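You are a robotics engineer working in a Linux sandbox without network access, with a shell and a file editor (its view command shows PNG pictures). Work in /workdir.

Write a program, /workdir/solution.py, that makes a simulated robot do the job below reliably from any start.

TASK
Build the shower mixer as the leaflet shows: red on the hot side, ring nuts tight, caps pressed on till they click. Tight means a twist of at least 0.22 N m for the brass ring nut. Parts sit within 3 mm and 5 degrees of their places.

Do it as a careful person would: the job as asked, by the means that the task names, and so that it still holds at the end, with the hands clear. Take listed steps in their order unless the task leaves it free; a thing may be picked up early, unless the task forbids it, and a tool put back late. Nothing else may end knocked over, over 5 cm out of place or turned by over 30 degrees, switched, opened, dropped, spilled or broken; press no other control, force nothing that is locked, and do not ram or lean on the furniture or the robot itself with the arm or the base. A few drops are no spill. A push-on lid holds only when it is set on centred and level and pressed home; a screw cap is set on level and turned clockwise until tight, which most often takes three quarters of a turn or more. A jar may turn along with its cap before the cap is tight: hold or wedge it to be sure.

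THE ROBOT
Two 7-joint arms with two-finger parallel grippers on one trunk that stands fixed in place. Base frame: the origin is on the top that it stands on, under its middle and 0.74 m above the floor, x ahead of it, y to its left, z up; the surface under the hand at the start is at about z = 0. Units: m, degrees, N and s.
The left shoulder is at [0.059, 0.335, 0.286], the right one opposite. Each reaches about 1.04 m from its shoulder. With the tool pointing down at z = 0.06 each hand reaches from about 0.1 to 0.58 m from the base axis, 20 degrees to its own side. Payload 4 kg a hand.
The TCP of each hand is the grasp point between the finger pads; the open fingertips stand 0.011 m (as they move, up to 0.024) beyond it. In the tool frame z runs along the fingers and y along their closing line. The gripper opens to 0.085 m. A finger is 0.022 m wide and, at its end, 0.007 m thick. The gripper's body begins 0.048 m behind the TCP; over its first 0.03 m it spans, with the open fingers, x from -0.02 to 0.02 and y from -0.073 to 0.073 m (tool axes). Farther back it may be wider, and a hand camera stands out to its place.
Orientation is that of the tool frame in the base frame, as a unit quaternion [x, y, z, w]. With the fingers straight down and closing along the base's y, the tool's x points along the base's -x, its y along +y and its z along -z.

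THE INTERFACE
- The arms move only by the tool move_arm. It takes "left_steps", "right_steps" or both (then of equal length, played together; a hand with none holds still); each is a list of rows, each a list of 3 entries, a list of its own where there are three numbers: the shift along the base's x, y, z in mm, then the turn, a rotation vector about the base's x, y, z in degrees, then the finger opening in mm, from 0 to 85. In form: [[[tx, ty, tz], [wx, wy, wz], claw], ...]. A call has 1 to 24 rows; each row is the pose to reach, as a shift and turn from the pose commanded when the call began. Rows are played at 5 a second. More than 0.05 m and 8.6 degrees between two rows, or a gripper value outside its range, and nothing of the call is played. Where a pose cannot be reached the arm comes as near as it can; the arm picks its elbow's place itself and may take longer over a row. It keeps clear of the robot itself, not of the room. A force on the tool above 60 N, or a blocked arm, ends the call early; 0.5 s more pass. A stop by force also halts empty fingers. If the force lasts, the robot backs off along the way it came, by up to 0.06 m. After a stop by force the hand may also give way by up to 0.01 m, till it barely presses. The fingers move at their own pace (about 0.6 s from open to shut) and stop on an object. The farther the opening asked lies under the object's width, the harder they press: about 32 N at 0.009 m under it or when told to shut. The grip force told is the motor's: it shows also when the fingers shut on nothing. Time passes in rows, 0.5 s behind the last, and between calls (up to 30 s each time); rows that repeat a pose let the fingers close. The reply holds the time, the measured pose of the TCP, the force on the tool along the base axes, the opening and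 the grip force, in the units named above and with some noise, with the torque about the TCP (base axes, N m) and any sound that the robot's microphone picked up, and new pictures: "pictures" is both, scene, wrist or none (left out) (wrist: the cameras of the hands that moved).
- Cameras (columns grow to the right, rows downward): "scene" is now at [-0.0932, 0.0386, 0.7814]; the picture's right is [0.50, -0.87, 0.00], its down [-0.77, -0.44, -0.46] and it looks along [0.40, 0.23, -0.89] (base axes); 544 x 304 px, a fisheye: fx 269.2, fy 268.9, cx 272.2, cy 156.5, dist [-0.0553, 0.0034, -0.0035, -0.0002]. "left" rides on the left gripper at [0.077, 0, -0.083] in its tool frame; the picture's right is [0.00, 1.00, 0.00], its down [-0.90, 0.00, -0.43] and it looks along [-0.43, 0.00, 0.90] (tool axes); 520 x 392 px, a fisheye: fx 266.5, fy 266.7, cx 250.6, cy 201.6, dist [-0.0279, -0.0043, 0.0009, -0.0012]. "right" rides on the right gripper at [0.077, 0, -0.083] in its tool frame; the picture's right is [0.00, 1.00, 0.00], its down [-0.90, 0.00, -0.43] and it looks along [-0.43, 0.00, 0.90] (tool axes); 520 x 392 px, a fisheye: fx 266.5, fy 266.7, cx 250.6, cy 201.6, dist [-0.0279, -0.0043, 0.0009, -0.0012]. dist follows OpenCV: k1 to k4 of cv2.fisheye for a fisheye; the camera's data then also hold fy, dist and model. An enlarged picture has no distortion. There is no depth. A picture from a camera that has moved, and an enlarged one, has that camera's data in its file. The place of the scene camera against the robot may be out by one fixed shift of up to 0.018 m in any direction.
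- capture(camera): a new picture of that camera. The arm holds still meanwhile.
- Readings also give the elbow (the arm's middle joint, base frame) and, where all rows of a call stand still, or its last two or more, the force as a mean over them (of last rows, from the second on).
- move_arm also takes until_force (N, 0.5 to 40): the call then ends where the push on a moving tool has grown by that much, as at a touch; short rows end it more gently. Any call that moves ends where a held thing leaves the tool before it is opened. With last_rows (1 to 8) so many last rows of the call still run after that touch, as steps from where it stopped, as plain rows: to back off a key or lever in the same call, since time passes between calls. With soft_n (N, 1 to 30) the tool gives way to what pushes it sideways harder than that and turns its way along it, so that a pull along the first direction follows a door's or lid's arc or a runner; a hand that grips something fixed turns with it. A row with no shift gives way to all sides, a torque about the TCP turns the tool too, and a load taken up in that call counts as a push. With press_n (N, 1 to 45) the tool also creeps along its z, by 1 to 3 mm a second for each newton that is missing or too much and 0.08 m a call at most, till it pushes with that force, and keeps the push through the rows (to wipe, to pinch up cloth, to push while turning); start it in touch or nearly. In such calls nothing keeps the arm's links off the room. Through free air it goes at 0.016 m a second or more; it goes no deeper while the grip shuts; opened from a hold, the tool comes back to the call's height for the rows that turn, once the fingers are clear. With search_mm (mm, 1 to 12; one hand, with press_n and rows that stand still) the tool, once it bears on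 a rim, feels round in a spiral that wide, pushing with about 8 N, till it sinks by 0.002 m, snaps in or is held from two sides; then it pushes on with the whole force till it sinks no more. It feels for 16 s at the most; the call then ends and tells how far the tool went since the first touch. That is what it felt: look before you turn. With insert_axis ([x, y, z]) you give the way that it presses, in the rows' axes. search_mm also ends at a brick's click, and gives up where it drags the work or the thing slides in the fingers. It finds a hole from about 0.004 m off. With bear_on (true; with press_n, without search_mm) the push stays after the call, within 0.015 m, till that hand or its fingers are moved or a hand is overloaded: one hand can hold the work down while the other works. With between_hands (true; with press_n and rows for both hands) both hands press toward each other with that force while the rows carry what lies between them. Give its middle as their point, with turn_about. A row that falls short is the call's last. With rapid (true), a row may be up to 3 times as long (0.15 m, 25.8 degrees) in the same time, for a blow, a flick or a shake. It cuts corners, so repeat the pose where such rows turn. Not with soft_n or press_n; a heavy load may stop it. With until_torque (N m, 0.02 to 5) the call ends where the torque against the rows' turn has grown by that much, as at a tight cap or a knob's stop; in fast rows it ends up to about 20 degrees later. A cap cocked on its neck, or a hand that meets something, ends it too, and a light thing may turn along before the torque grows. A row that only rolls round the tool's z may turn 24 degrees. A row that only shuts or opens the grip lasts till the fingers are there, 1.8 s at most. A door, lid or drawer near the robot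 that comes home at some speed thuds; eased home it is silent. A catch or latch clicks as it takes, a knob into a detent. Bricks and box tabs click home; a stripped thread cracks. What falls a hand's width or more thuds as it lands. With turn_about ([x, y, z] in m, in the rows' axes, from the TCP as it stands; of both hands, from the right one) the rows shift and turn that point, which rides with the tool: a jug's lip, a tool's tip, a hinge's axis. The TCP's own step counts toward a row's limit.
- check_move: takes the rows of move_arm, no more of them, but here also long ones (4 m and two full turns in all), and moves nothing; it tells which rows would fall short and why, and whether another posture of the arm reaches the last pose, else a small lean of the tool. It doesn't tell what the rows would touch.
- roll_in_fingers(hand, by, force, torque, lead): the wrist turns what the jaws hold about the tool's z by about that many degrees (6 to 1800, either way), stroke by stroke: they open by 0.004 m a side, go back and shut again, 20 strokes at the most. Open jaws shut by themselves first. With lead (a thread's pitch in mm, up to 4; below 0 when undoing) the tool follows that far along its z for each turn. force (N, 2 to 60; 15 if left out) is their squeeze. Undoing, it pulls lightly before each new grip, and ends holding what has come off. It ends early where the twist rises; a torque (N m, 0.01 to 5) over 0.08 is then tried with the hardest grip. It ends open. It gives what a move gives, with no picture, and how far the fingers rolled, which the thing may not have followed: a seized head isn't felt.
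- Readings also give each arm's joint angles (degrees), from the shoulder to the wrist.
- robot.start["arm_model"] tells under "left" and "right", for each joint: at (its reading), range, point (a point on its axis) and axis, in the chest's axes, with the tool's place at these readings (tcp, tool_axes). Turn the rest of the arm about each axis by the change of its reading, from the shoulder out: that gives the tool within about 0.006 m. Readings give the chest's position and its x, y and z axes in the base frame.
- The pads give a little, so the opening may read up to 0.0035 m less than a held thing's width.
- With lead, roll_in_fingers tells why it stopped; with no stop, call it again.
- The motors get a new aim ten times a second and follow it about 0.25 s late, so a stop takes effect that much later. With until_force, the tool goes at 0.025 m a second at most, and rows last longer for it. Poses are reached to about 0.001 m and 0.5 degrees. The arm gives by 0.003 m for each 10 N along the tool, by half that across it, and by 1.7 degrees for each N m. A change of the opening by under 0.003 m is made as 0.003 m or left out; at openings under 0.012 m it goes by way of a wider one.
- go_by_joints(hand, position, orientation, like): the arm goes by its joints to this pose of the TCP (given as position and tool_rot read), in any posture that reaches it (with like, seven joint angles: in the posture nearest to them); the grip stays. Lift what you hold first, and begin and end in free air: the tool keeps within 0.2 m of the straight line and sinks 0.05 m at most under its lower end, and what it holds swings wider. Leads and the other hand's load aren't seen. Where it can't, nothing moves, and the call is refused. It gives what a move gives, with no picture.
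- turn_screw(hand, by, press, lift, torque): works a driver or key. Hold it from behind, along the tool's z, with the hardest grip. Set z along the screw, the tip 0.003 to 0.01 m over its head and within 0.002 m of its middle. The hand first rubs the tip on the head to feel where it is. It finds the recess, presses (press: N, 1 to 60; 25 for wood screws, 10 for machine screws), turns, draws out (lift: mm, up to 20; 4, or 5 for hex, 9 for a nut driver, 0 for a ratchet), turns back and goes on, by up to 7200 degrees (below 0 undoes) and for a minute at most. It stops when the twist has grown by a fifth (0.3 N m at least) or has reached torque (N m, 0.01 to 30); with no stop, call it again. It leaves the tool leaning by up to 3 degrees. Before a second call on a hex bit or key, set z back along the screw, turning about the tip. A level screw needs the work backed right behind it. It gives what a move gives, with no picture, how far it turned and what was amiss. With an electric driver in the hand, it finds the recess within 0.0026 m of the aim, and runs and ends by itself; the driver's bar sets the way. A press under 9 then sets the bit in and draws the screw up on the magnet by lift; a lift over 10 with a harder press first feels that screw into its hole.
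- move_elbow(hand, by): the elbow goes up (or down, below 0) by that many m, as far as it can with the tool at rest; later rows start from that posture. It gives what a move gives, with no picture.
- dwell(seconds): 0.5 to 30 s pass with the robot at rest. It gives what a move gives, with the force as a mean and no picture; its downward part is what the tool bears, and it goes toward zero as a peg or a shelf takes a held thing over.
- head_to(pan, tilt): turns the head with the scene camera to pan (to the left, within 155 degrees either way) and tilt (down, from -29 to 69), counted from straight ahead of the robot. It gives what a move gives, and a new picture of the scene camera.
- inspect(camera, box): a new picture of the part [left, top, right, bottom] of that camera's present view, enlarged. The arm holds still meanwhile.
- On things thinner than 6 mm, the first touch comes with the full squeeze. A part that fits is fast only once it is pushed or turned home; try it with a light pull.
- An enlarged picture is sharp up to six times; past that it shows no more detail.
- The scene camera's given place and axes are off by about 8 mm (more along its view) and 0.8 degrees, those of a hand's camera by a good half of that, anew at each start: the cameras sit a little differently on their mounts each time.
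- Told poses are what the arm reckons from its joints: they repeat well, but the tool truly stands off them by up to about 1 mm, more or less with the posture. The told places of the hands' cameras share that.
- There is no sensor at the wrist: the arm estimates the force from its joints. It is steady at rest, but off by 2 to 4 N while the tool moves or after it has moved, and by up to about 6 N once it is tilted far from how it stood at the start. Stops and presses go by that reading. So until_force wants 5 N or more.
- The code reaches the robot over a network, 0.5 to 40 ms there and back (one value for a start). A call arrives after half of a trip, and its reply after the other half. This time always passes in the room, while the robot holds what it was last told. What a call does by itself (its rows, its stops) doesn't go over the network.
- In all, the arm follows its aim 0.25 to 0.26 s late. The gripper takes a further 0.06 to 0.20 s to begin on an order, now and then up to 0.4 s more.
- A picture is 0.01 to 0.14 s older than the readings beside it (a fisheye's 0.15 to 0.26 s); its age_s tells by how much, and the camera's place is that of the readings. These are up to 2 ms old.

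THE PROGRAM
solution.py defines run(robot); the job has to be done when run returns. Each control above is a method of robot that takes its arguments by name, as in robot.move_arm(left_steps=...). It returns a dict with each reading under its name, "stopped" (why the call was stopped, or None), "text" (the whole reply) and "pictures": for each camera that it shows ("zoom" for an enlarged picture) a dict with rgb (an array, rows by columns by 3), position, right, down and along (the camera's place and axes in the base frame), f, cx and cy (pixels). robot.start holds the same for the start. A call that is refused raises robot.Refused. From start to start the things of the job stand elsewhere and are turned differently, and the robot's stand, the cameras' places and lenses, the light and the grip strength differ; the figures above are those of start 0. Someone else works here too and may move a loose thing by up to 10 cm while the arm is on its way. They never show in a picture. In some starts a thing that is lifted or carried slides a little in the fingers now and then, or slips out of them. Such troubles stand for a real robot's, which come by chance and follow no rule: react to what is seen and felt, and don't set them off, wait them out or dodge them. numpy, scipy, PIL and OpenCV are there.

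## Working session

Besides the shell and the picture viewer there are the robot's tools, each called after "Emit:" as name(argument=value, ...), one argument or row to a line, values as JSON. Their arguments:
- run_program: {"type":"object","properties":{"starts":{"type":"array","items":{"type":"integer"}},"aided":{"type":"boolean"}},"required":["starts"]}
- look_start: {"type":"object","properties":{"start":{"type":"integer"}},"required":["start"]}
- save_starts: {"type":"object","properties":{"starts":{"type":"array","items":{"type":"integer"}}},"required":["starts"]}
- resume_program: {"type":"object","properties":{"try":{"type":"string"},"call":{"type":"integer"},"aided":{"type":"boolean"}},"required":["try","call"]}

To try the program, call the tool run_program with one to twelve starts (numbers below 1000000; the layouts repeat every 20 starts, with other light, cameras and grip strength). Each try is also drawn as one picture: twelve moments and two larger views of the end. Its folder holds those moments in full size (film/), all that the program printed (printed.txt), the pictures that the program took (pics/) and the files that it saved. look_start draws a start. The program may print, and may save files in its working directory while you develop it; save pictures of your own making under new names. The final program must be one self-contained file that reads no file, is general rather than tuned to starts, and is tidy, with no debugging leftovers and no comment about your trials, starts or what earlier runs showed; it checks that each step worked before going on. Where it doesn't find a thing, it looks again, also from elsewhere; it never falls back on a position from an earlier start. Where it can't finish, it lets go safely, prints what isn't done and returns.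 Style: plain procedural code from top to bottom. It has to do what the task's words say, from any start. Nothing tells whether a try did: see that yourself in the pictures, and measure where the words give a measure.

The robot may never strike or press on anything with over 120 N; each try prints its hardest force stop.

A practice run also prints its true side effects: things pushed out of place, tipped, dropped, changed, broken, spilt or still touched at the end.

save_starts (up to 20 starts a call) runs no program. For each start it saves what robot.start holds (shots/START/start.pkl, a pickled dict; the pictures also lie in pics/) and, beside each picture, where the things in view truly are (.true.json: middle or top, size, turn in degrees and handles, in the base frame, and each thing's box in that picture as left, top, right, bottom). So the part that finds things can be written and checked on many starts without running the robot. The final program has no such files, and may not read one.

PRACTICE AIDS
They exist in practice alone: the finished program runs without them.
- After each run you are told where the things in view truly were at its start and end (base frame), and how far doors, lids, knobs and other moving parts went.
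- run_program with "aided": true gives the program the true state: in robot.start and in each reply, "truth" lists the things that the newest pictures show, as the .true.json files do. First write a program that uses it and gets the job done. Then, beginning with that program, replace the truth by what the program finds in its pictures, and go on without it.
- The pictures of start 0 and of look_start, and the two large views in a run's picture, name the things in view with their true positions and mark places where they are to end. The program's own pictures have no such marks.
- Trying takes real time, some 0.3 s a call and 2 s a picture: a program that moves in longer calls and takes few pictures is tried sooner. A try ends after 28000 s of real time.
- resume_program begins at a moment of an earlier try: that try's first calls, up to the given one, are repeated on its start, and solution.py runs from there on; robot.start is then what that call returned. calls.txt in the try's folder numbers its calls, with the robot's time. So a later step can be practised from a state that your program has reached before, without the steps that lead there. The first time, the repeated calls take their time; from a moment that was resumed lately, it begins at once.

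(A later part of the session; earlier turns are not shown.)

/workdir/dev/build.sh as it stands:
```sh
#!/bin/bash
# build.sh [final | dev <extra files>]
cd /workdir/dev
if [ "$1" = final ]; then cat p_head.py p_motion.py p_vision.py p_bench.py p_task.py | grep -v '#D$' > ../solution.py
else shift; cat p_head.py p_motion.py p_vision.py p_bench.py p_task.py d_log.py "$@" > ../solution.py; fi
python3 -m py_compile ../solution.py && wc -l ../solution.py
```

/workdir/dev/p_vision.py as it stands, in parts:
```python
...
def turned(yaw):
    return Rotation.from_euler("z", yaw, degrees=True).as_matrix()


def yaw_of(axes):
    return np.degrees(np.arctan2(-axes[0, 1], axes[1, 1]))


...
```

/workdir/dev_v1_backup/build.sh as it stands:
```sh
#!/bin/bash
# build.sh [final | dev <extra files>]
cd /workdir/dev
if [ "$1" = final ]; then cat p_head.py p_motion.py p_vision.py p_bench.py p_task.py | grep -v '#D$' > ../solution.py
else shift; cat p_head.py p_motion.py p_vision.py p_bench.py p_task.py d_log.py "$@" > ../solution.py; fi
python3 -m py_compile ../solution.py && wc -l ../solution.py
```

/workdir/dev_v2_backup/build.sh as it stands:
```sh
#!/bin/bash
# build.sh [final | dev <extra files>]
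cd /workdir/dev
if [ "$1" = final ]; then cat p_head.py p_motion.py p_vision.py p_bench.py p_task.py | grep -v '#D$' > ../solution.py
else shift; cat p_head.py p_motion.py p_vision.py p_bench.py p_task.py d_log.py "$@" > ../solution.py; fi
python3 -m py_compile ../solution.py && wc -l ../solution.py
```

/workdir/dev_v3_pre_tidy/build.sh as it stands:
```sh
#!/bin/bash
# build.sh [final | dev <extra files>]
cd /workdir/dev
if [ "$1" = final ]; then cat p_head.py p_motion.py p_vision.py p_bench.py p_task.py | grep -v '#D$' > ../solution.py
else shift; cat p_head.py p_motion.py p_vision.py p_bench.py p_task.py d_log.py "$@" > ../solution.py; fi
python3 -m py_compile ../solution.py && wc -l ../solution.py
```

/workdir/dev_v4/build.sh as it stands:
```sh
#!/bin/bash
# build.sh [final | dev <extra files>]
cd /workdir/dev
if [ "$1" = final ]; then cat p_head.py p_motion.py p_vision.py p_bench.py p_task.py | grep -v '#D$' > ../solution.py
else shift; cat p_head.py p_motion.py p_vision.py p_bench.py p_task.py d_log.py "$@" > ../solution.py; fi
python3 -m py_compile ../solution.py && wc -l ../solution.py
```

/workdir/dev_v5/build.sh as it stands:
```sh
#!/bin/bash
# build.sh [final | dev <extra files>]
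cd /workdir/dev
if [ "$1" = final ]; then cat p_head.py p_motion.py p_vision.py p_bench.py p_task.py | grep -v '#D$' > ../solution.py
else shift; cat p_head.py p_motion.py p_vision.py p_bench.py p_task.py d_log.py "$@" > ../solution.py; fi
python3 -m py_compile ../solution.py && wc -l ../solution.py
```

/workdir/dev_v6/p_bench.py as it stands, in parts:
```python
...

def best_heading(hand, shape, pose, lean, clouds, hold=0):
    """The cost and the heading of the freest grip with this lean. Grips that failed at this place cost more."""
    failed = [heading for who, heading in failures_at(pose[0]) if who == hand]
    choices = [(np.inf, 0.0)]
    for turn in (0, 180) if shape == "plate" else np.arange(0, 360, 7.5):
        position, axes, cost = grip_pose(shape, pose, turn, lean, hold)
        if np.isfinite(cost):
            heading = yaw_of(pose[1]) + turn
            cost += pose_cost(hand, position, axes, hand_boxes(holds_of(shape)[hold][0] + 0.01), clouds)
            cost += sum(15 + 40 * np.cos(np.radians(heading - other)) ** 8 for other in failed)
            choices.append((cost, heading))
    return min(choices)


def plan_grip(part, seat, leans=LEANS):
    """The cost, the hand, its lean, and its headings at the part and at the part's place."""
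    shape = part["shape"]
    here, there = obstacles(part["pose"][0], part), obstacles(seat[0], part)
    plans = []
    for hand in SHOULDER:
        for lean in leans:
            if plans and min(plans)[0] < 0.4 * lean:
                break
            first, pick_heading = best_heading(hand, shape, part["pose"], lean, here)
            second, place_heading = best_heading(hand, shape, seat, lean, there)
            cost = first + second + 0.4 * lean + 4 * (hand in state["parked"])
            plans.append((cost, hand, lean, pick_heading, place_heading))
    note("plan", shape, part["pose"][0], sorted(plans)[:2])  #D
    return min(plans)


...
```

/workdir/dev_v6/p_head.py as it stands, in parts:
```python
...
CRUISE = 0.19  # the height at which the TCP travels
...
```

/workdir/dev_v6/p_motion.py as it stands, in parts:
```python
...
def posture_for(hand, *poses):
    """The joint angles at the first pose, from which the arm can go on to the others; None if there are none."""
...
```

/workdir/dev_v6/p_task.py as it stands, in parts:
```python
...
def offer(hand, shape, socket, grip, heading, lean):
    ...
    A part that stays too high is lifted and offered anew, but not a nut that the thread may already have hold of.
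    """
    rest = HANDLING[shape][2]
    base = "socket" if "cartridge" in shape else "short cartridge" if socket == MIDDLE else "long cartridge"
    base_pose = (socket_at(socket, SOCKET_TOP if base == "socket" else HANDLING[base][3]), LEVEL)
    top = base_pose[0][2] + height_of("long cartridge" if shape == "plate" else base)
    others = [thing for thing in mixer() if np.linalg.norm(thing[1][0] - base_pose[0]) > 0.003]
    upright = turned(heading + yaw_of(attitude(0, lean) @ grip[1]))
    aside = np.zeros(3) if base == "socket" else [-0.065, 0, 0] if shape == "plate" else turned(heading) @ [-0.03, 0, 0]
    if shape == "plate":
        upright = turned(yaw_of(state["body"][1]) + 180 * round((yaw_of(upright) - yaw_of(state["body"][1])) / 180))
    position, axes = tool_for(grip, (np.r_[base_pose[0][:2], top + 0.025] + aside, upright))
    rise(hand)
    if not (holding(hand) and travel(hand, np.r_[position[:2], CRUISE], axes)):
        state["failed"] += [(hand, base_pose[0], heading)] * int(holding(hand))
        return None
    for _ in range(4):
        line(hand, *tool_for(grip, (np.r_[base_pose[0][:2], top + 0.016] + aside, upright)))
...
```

View /workdir/v/s1.png

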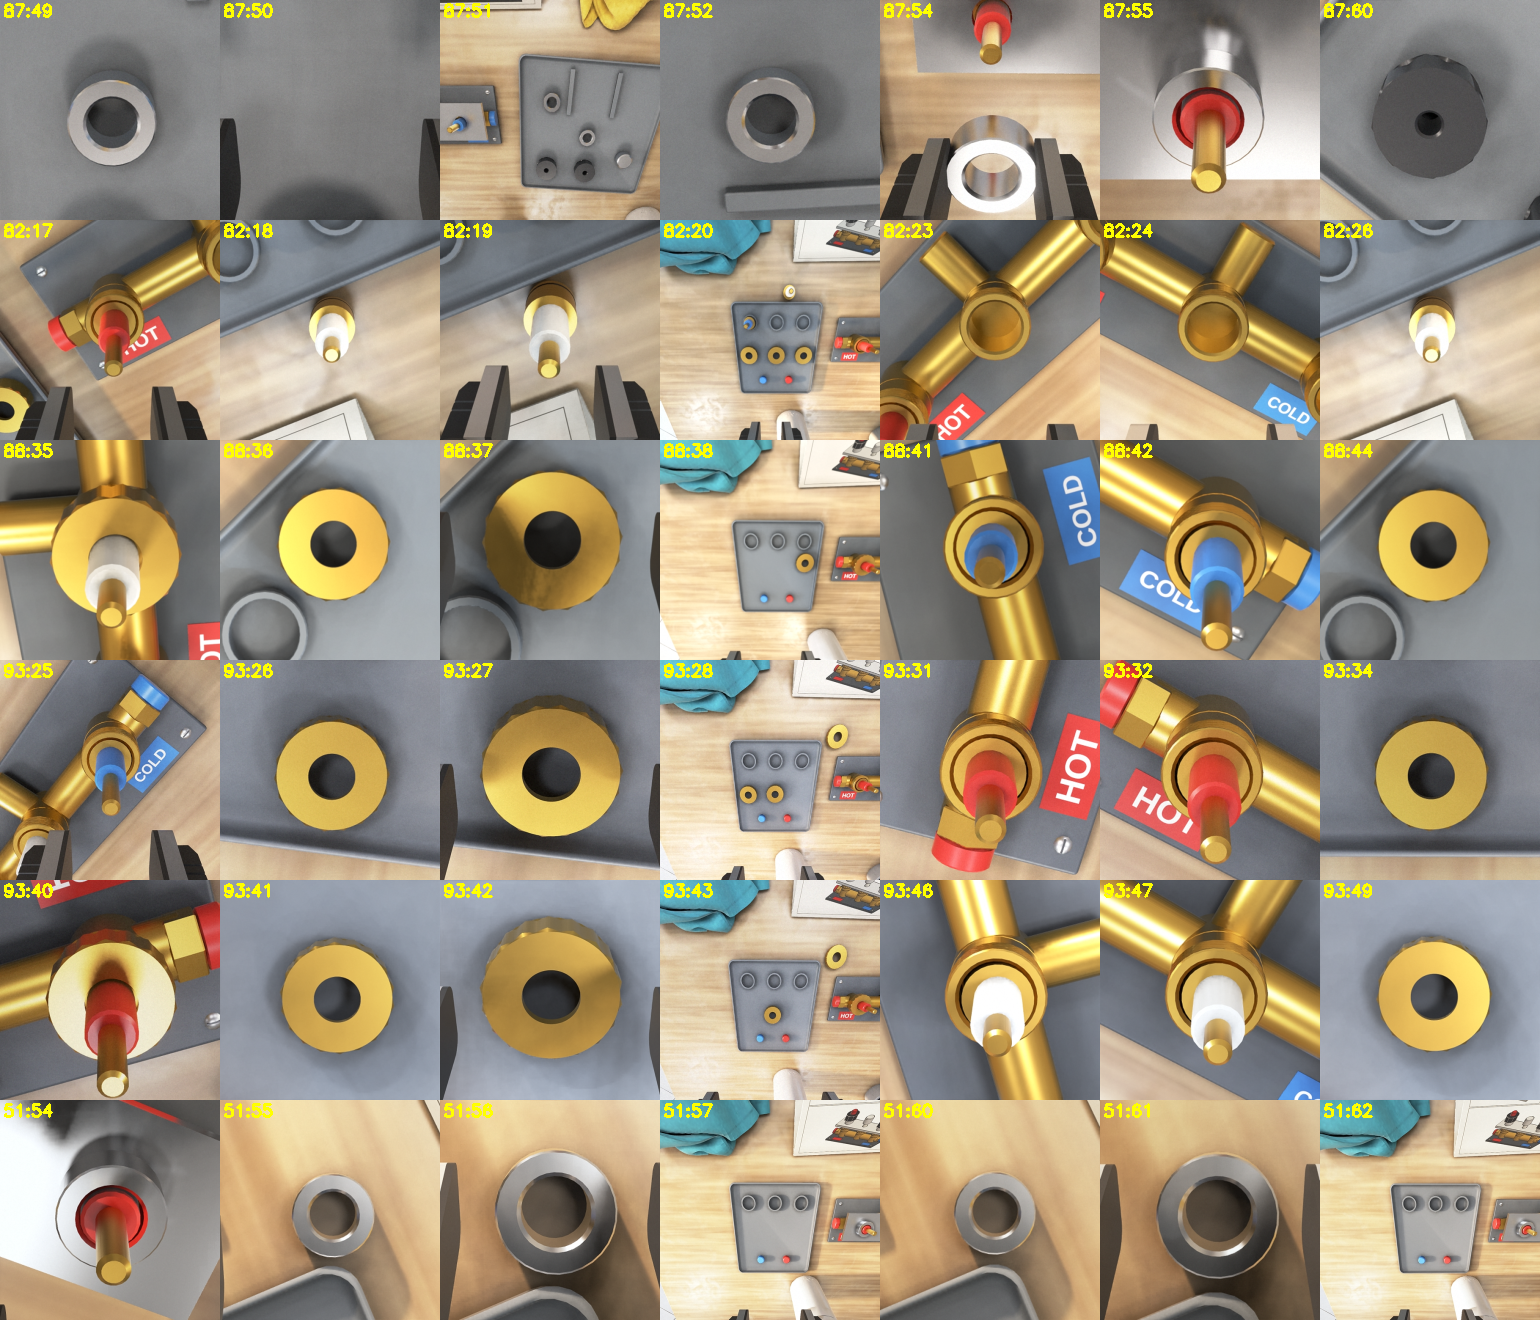

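View /workdir/v/s2.png

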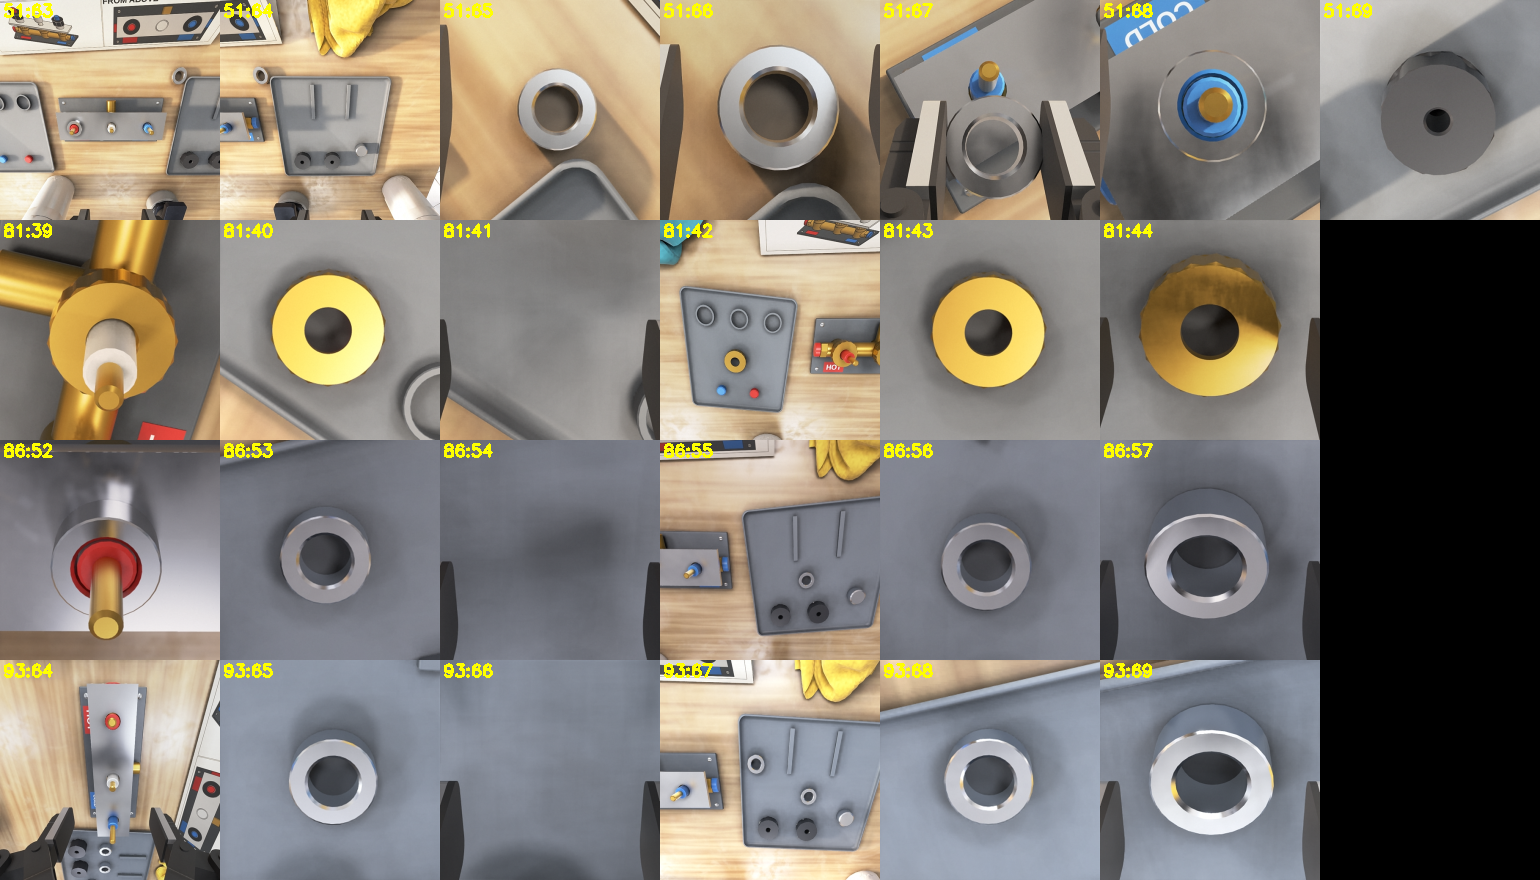

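```bash
cd /workdir; awk '/CHECKPOINT s8/,/CHECKPOINT s9/' runs/039_start131/log.txt | cut -c1-300 | head -60
```

```text
# CHECKPOINT s8 317
# plan sleeve [0.3505 0.02486 0] ((39.81, left, 30, 67.5, 389.8), (41.16, left, 25, 60, 359.8))
318 move l t898.4 p[260.9 244.8 189.9] hd-157.9 ln4.5 rl0.2 F[-1.3 2.5 -2.1] T[0.02 -0.2 0.16] w41.6 g0.1 j[15 0 -4 131 -4 52 142] e0.71  
319 go_b l t906.1 p[247.6 181.5 216.5] hd-40.7 ln-0.1 rl-0.1 F[0.4 1.1 -1.0] T[0.04 -0.16 0.06] w41.6 g0.1 j[37 -2 -1 127 0 55 3] e0.71  
320 go_b l t913.9 p[347.8 19.1 190.2] hd67.1 ln29.9 rl0.0 F[-1.1 0.6 -1.2] T[0.11 -0.46 0.07] w41.6 g0.0 j[64 35 2 88 22 78 -138] e0.63  
322 view 66
# sight sleeve [350.2 24.99 0.1549] [-0.2281 0.1323 0.1549] 0 0.8202
323 move l t916.8 p[347.5 19.0 50.8] hd67.6 ln30.0 rl0.3 F[-2.4 1.6 0.6] T[-0.15 -0.58 -0.01] w41.6 g0.1 j[64 48 2 93 24 61 -146] e0.57  
325 view 67
# sight sleeve [350.2 25.14 0.2627] [-0.06661 0.1441 0.1078] 0 0.8276
326 move l t919.7 p[347.6 18.7 28.8] hd67.7 ln30.1 rl0.2 F[-0.7 1.8 0.6] T[-0.26 -0.23 0.25] w41.6 g0.0 j[65 51 3 94 24 59 -147] e0.55 {'until_force': 7} 
327 move l t921.7 p[347.6 18.7 29.0] hd68.0 ln30.3 rl-0.3 F[0.3 2.1 0.7] T[-0.23 -0.12 0.26] w29.6 g41.4 j[65 51 3 94 24 58 -148] e0.55  
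328 move l t923.6 p[348.1 19.1 190.4] hd68.0 ln30.1 rl-0.3 F[-1.1 1.4 -1.2] T[-0.1 -0.46 0.14] w29.6 g40.9 j[64 36 2 87 22 79 -139] e0.63  
329 go_b l t924.4 p[348.1 19.0 189.9] hd67.8 ln30.3 rl-0.3 F[-1.3 1.2 -0.8] T[-0.1 -0.48 0.12] w29.6 g41.2 j[64 36 2 87 22 78 -139] e0.63  
330 move l t926.1 p[347.9 19.1 54.0] hd67.5 ln30.3 rl-0.3 F[-0.3 2.3 0.1] T[-0.34 -0.33 0.37] w29.6 g41.0 j[65 48 2 94 24 61 -146] e0.57  
331 move l t928.4 p[347.3 19.0 28.7] hd67.4 ln30.3 rl-0.3 F[-1.3 1.6 -0.6] T[-0.08 -0.37 0.34] w29.6 g41.3 j[65 51 3 94 24 58 -148] e0.55 {'until_force': 7} >> stopped in row 9 (left hand): TOUCH
332 move l t929.5 p[347.4 19.0 28.7] hd67.4 ln30.3 rl-0.3 F[-1.1 1.6 -0.9] T[-0.1 -0.41 0.33] w41.6 g0.2 j[65 51 3 94 24 58 -148] e0.55  
333 move l t931.2 p[348.2 18.5 170.1] hd67.4 ln30.2 rl-0.3 F[-1.1 0.9 -0.5] T[-0.13 -0.39 0.09] w41.6 g0.0 j[65 37 3 89 22 75 -140] e0.62  
334 move l t932.0 p[347.6 18.5 190.6] hd67.4 ln30.2 rl-0.3 F[0.2 1.7 -0.9] T[-0.04 -0.19 0.14] w41.6 g0.0 j[65 35 3 88 22 78 -138] e0.63  
335 go_b l t940.9 p[252.2 439.3 348.9] hd0.0 ln-8.3 rl0.2 F[-0.8 -0.3 -0.4] T[0.35 -0.1 0.23] w41.6 g0.0 j[-24 -7 1 106 4 88 24] e0.70  
337 view 68
# tray small tray [0.2298 0.4278 0.011] 89.73 (0.6274, 0.3914)
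# scan bl.index [162, 465, 4]0.98 re.index [161, 395, 4]0.92 pl.handle[159, -45, 4]1.09 pl.handle[159, -125, 4]1.04 pl.divert[190, -200, 4]0.92
338 go_b l t948.1 p[252.0 169.7 348.6] hd0.1 ln-8.1 rl0.1 F[-0.4 1.0 0.6] T[0.07 -0.06 0.27] w41.6 g0.0 j[28 -3 -6 103 -5 88 -33] e0.71  
340 view 69
# follow 0.01636 0.1439 [0.2621 0.1821] 92.69 (0.2009, 0.06274)
# scan pl.sleeve[350, 25, 0]1.11 bl.index [162, 465, 4]0.98 re.index [161, 395, 4]0.92 pl.handle[159, -45, 4]1.09 pl.handle[159, -125, 4]1.04 pl.divert[190, -200, 4]0.92
341 go_b l t953.8 p[251.4 -120.3 348.3] hd0.1 ln-8.1 rl0.2 F[-1.2 0.5 0.2] T[0.12 -0.26 -0.06] w41.6 g0.0 j[62 28 -2 63 -6 93 -63] e0.66  
343 view 70
# tray large tray [0.2293 -0.1201 0.011] 90 (0.4433, 0.702)
# scan pl.sleeve[351, 25, 0]1.14 pl.handle[160, -45, 4]1.06 pl.handle[159, -125, 4]1.05 pl.divert[190, -200, 4]0.93 bl.index [162, 465, 4]0.98 re.index [161, 395, 4]0.92
# plan sleeve [0.3508 0.02511 0] ((47.45, right, 10, 52.5, 352.3), (48.47, right, 30, 67.5, 389.8))
344 go_b l t962.6 p[259.1 198.2 217.1] hd6.2 ln-0.2 rl-0.2 F[-0.7 0.6 -1.3] T[0.09 -0.42 0.01] w41.6 g0.0 j[40 -3 6 128 0 55 -39] e0.71  
345 go_b l t966.0 p[288.4 415.2 216.6] hd15.4 ln-0.1 rl-0.2 F[-1.0 1.3 0.1] T[0.03 -0.36 0.08] w41.6 g0.0 j[-16 -2 5 127 0 55 5] e0.71  
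346 go_b l t968.3 p[318.7 605.7 346.3] hd20.0 ln0.2 rl0.1 F[-1.9 -0.3 0.0] T[0.18 -0.48 -0.07] w41.6 g0.0 j[-46 9 1 89 0 82 27] e0.70  
347 go_b r t970.7 p[286.8 -417.3 216.4] hd1.5 ln0.0 rl0.1 F[0.7 1.4 1.4] T[-0.01 -0.03 -0.06] w73.9 g0.0 j[-29 -2 -8 127 0 55 24] e0.71  
348 go_b r t973.9 p[274.5 -224.1 216.7] hd35.6 ln0.1 rl-0.0 F[1.7 0.5 -1.6] T[0.0 0.19 -0.07] w73.9 g0.0 j[24 -3 -2 128 0 55 10] e0.71  
349 go_b r t975.6 p[349.2 24.4 189.3] hd52.5 ln9.7 rl-0.2 F[-0.4 1.4 -0.5] T[-0.03 -0.12 0.01] w73.9 g0.0 j[50 21 -1 105 0 44 2] e0.68  
351 view 71
# sight sleeve [351.6 24.92 0.1833] [0.7856 -0.1918 0.1833] 0 0.7879
352 move r t978.5 p[350.3 22.9 49.7] hd52.4 ln9.9 rl0.0 F[1.6 0.0 0.7] T[0.09 0.29 0.0] w40.0 g0.1 j[49 36 -1 114 1 20 1] e0.63  
354 view 72
# sight sleeve [351.4 24.83 0.2582] [-0.1756 -0.08588 0.07494] 0 0.7271
355 move r t981.4 p[350.4 23.0 28.4] hd52.4 ln10.0 rl0.1 F[-0.8 -0.2 1.7] T[0.09 -0.13 -0.08] w40.0 g0.1 j[49 39 -1 115 1 17 1] e0.61 {'until_force': 7} 
356 move r t983.3 p[350.4 23.0 28.5] hd52.4 ln10.0 rl0.1 F[-0.6 -0.3 2.0] T[0.1 -0.13 -0.08] w29.6 g42.1 j[49 39 -1 115 1 17 1] e0.61  
357 move r t985.2 p[350.3 23.3 190.8] hd52.4 ln10.0 rl0.1 F[0.0 0.4 -0.9] T[-0.02 -0.12 -0.14] w29.6 g41.9 j[48 21 -2 105 1 44 1] e0.68  
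358 go_b r t990.5 p[228.4 99.5 189.7] hd-7.6 ln10.2 rl0.2 F[2.9 -1.0 1.0] T[0.31 0.26 0.02] w29.6 g42.0 j[76 26 1 96 12 56 -89] e0.66  
359 move r t991.4 p[228.6 99.0 160.6] hd-7.6 ln10.2 rl0.2 F[0.2 0.8 0.6] T[-0.05 -0.04 0.07] w29.6 g42.1 j[76 28 1 99 12 52 -90] e0.66  
361 view 73
# held sleeve [0.6717 0.4121 0.07616] [0.1178 0.6577 0] 0.7837
# target [0.361 -0.9452 0.007085] 0.7599
362 move r t993.7 p[258.9 94.5 151.7] hd-7.6 ln9.1 rl0.0 F[-1.1 0.8 -1.1] T[-0.24 -0.22 -0.02] w29.6 g42.3 j[71 30 1 98 11 51 -85] e0.65  
363 move r t997.4 p[258.4 94.5 98.8] hd-7.6 ln9.1 rl-0.1 F[-0.3 0.5 1.9] T[-0.02 -0.01 0.15] w29.6 g42.6 j[72 35 2 102 12 42 -86] e0.63 {'until_force': 7} >> stopped in row 15 (right hand): TOUCH
# foot [260.6 93.75 70.56]
364 move r t998.7 p[258.5 94.6 98.8] hd-7.6 ln9.1 rl-0.1 F[-0.2 0.6 1.6] T[-0.01 0.0 0.17] w41.3 g0.0 j[72 35 2 102 12 42 -86] e0.63  
365 move r t999.8 p[258.3 94.6 171.0] hd-7.6 ln9.1 rl0.0 F[0.1 0.4 -1.7] T[0.01 -0.2 -0.09] w41.3 g0.2 j[71 28 1 97 10 54 -84] e0.66  
367 view 74
# check [0.3808 -0.6558 -0.1186] [-0.06266 -0.2691 0.0001242] 0.761
# CHECKPOINT s9 367
```

```bash
cd /workdir; python3 - <<'E'
L=open('/workdir/runs/045_start151/calls.txt').read().split('\n')
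ins=[i for i,l in enumerate(L) if l.endswith('inspect')]
print(' | '.join(l.replace('go_by_joints','go').replace('move_arm','mv').replace(' s ',' ') for l in L[ins[54]:ins[68]+1]))
E
grep -l "REFUSED" runs/0[23][0-9]_start*/log.txt | head -20
```

```text
280 808.6 inspect | 281 811.1 mv | 282 818.8 go | 283 826.5 go | 284 827.6 dwell | 285 827.6 inspect | 286 829.4 mv | 287 830.4 dwell | 288 830.4 inspect | 289 832.2 mv | 290 834.1 mv | 291 836.0 mv | 292 836.8 go | 293 838.5 mv | 294 840.7 mv | 295 842.0 mv | 296 843.7 mv | 297 844.4 mv | 298 853.4 go | 299 854.4 dwell | 300 854.4 inspect | 301 860.7 go | 302 861.7 dwell | 303 861.8 inspect | 304 866.6 go | 305 867.6 dwell | 306 867.6 inspect | 307 875.5 go | 308 878.5 go | 309 880.9 go | 310 883.4 go | 311 886.4 go | 312 887.4 dwell | 313 887.4 inspect | 314 889.4 mv | 315 890.4 dwell | 316 890.5 inspect | 317 892.2 mv | 318 894.1 mv | 319 896.1 mv | 320 897.0 go | 321 899.0 mv | 322 901.2 mv | 323 902.3 mv | 324 904.3 mv | 325 905.0 mv | 326 907.9 go | 327 910.9 go | 328 912.5 go | 329 913.5 dwell | 330 913.5 inspect | 331 919.7 go | 332 920.7 dwell | 333 920.7 inspect | 334 925.5 go | 335 926.5 dwell | 336 926.5 inspect | 337 935.1 go | 338 936.1 dwell | 339 936.1 inspect | 340 938.0 mv | 341 939.0 dwell | 342 939.0 inspect | 343 940.8 mv | 344 942.7 mv | 345 944.6 mv | 346 953.0 go | 347 961.3 go | 348 962.2 mv | 349 963.2 dwell | 350 963.2 inspect | 351 964.4 mv | 352 968.2 mv | 353 969.5 mv | 354 970.7 mv | 355 971.7 dwell | 356 971.7 inspect
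runs/025_start71/log.txt
runs/029_start2/log.txt
runs/029_start6/log.txt
runs/030_start6/log.txt
runs/031_start2/log.txt
runs/031_start6/log.txt
runs/032_start91/log.txt
runs/033_start0/log.txt
runs/033_start1/log.txt
runs/033_start13/log.txt
runs/033_start2/log.txt
runs/033_start6/log.txt
runs/035_start6/log.txt
runs/037_start49/log.txt
runs/037_start58/log.txt
runs/038_start23/log.txt
runs/038_start51/log.txt
```

```bash
cd /workdir; python3 - <<'E'
p='/workdir/dev/p_bench.py'; s=open(p).read()
a='''def best_heading(hand, shape, pose, lean, clouds, hold=0):
    """The cost and the heading of the freest grip with this lean. Grips that failed at this place cost more."""
'''
b='''def stand_off(shape, heading):
    """How far beside its socket a part is held first, so that the camera sees both."""
    if "cartridge" in shape:
        return np.zeros(3)
    return np.array([-0.065, 0, 0]) if shape == "plate" else turned(heading) @ [-0.03, 0, 0]


def best_heading(hand, shape, pose, lean, clouds, hold=0, placing=False):
    """The cost and the heading of the freest grip with this lean. Grips that failed at this place cost more."""
'''
assert a in s; s=s.replace(a,b)
a='''        if np.isfinite(cost):
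            heading = yaw_of(pose[1]) + turn
'''
b='''        heading = yaw_of(pose[1]) + turn
        beside = np.r_[(position + 1.1 * stand_off(shape, heading))[:2], CRUISE]
        if np.isfinite(cost) and not (placing and posture_for(hand, (beside, axes)) is None):
'''
assert a in s; s=s.replace(a,b)
a='''best_heading(hand, shape, seat, lean, there)'''
b='''best_heading(hand, shape, seat, lean, there, placing=True)'''
assert a in s; s=s.replace(a,b)
open(p,'w').write(s)
p='/workdir/dev/p_task.py'; s=open(p).read()
a='''    aside = np.zeros(3) if base == "socket" else [-0.065, 0, 0] if shape == "plate" else turned(heading) @ [-0.03, 0, 0]
'''
b='''    aside = stand_off(shape, heading)
'''
assert a in s; s=s.replace(a,b)
open(p,'w').write(s)
E
cat dev/p_head.py dev/p_motion.py dev/p_vision.py dev/p_bench.py dev/p_task.py | grep -v '#D$' > dev/final_v8.py; awk 'length>120' dev/final_v8.py | wc -l
cat > dev/t30.py <<'E'
import pickle, glob, numpy as np
from multiprocessing import Pool
def load(v):
    g={}; exec(open(f'/workdir/dev/final_{v}.py').read(), g); return g
def one(f):
    old,new=load('v7'),load('v8'); out=[]; n=0
    ck=pickle.load(open(f,'rb'))['ck']
    for k,(_,shape,colour,socket) in enumerate(old['LEAFLET']):
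        if f's{k}' not in ck: continue
        res=[]
        for g in (old,new):
            g['state'].clear(); g['state'].update(pickle.loads(ck[f's{k}']))
            seat=g['seat_of'](shape,socket); parts=g['known_parts'](shape,colour)
            if not parts: break
            c,hand,lean,h1,h2=min(g['plan_grip'](p,seat) for p in parts)
            pos,axes,_=g['grip_pose'](shape,seat,h2-g['yaw_of'](seat[1]),lean)
            ok=g['posture_for'](hand,(np.r_[(pos+new['stand_off'](shape,h2))[:2],0.19],axes)) is not None
            res.append((round(float(c),1),hand,lean,round(float(h1)),round(float(h2)),ok))
        n+=len(res)==2
        if len(res)==2 and (res[0]!=res[1] or not res[1][-1]): out.append((f.split('/')[-2],k,shape,*res))
    return n,out
with Pool(4) as p: r=p.map(one,sorted(glob.glob('/workdir/runs/03[69]_start*/log.pkl')+glob.glob('/workdir/runs/026_start*/log.pkl')))
print('plans compared',sum(n for n,_ in r))
for _,o in r:
    for x in o: print(x)
E
timeout 560 python3 dev/t30.py; cmp solution.py dev/final_v7.py && echo "solution.py still v7"
```

```text
0
solution.py still v7
```

```bash
cd /workdir; nproc; pkill -f dev/t30.py; cmp solution.py dev/final_v7.py && echo "solution.py = v7 (tested 10/10 in 045)"
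cat > dev/t30.py <<'E'
import os; os.environ['OMP_NUM_THREADS']=os.environ['OPENBLAS_NUM_THREADS']='1'
import pickle, sys, time, numpy as np
def load(v):
    g={}; exec(open(f'/workdir/dev/final_{v}.py').read(), g); return g
old,new=load('v7'),load('v8')
for spec in sys.argv[1:]:
    run,_,steps=spec.partition(':')
    ck=pickle.load(open(f'/workdir/runs/{run}/log.pkl','rb'))['ck']; same=0
    for k in map(int,steps.split(',')) if steps else range(14):
        _,shape,colour,socket=old['LEAFLET'][k]; res=[]
        for g in (old,new):
            g['state'].clear(); g['state'].update(pickle.loads(ck[f's{k}']))
            seat=g['seat_of'](shape,socket); parts=g['known_parts'](shape,colour)
            if not parts: break
            t=time.process_time()
            c,hand,lean,h1,h2=min(g['plan_grip'](p,seat) for p in parts)
            pos,axes,_=g['grip_pose'](shape,seat,h2-g['yaw_of'](seat[1]),lean)
            ok=g['posture_for'](hand,(np.r_[(pos+new['stand_off'](shape,h2))[:2],0.19],axes)) is not None
            res.append((round(float(c),1),hand,lean,round(float(h1)),round(float(h2)),ok))
        if len(res)==2 and (res[0]!=res[1] or not res[1][-1]): print(run,k,shape,'old',res[0],'new',res[1],f'{time.process_time()-t:.1f}s',flush=True)
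        else: same+=len(res)==2
    print(run,'unchanged plans:',same,flush=True)
E
time timeout 200 python3 dev/t30.py 039_start131:8
```

```text
2
solution.py = v7 (tested 10/10 in 045)
039_start131 8 sleeve old (39.8, 'left', 30, 68, 390, False) new (40.2, 'left', 30, 68, 195, True) 2.1s
039_start131 unchanged plans: 0
real	0m5.092s
user	0m4.657s
sys	0m0.140s
```

```bash
cd /workdir; (timeout 240 python3 dev/t30.py 039_start131 039_start66 > /tmp/a.txt &  timeout 240 python3 dev/t30.py 039_start61 039_start70 > /tmp/b.txt; wait); cat /tmp/a.txt /tmp/b.txt; diff dev/final_v7.py dev/final_v8.py
```

```text
039_start131 8 sleeve old (39.8, 'left', 30, 68, 390, False) new (40.2, 'left', 30, 68, 195, True) 2.4s
039_start131 unchanged plans: 13
039_start66 unchanged plans: 14
039_start61 unchanged plans: 14
039_start70 unchanged plans: 14
1071c1071,1078
< def best_heading(hand, shape, pose, lean, clouds, hold=0):
---
> def stand_off(shape, heading):
>     """How far beside its socket a part is held first, so that the camera sees both."""
>     if "cartridge" in shape:
>         return np.zeros(3)
>     return np.array([-0.065, 0, 0]) if shape == "plate" else turned(heading) @ [-0.03, 0, 0]
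> 
> 
> def best_heading(hand, shape, pose, lean, clouds, hold=0, placing=False):
1077,1078c1084,1086
<         if np.isfinite(cost):
<             heading = yaw_of(pose[1]) + turn
---
>         heading = yaw_of(pose[1]) + turn
>         beside = np.r_[(position + 1.1 * stand_off(shape, heading))[:2], CRUISE]
>         if np.isfinite(cost) and not (placing and posture_for(hand, (beside, axes)) is None):
1095c1103
<             second, place_heading = best_heading(hand, shape, seat, lean, there)
---
>             second, place_heading = best_heading(hand, shape, seat, lean, there, placing=True)
1338c1346
<     aside = np.zeros(3) if base == "socket" else [-0.065, 0, 0] if shape == "plate" else turned(heading) @ [-0.03, 0, 0]
---
>     aside = stand_off(shape, heading)
```

```bash
cd /workdir; dev/build.sh final; cmp solution.py dev/final_v8.py && echo "solution.py = v8"
```

```text
1538 ../solution.py
solution.py = v8
```

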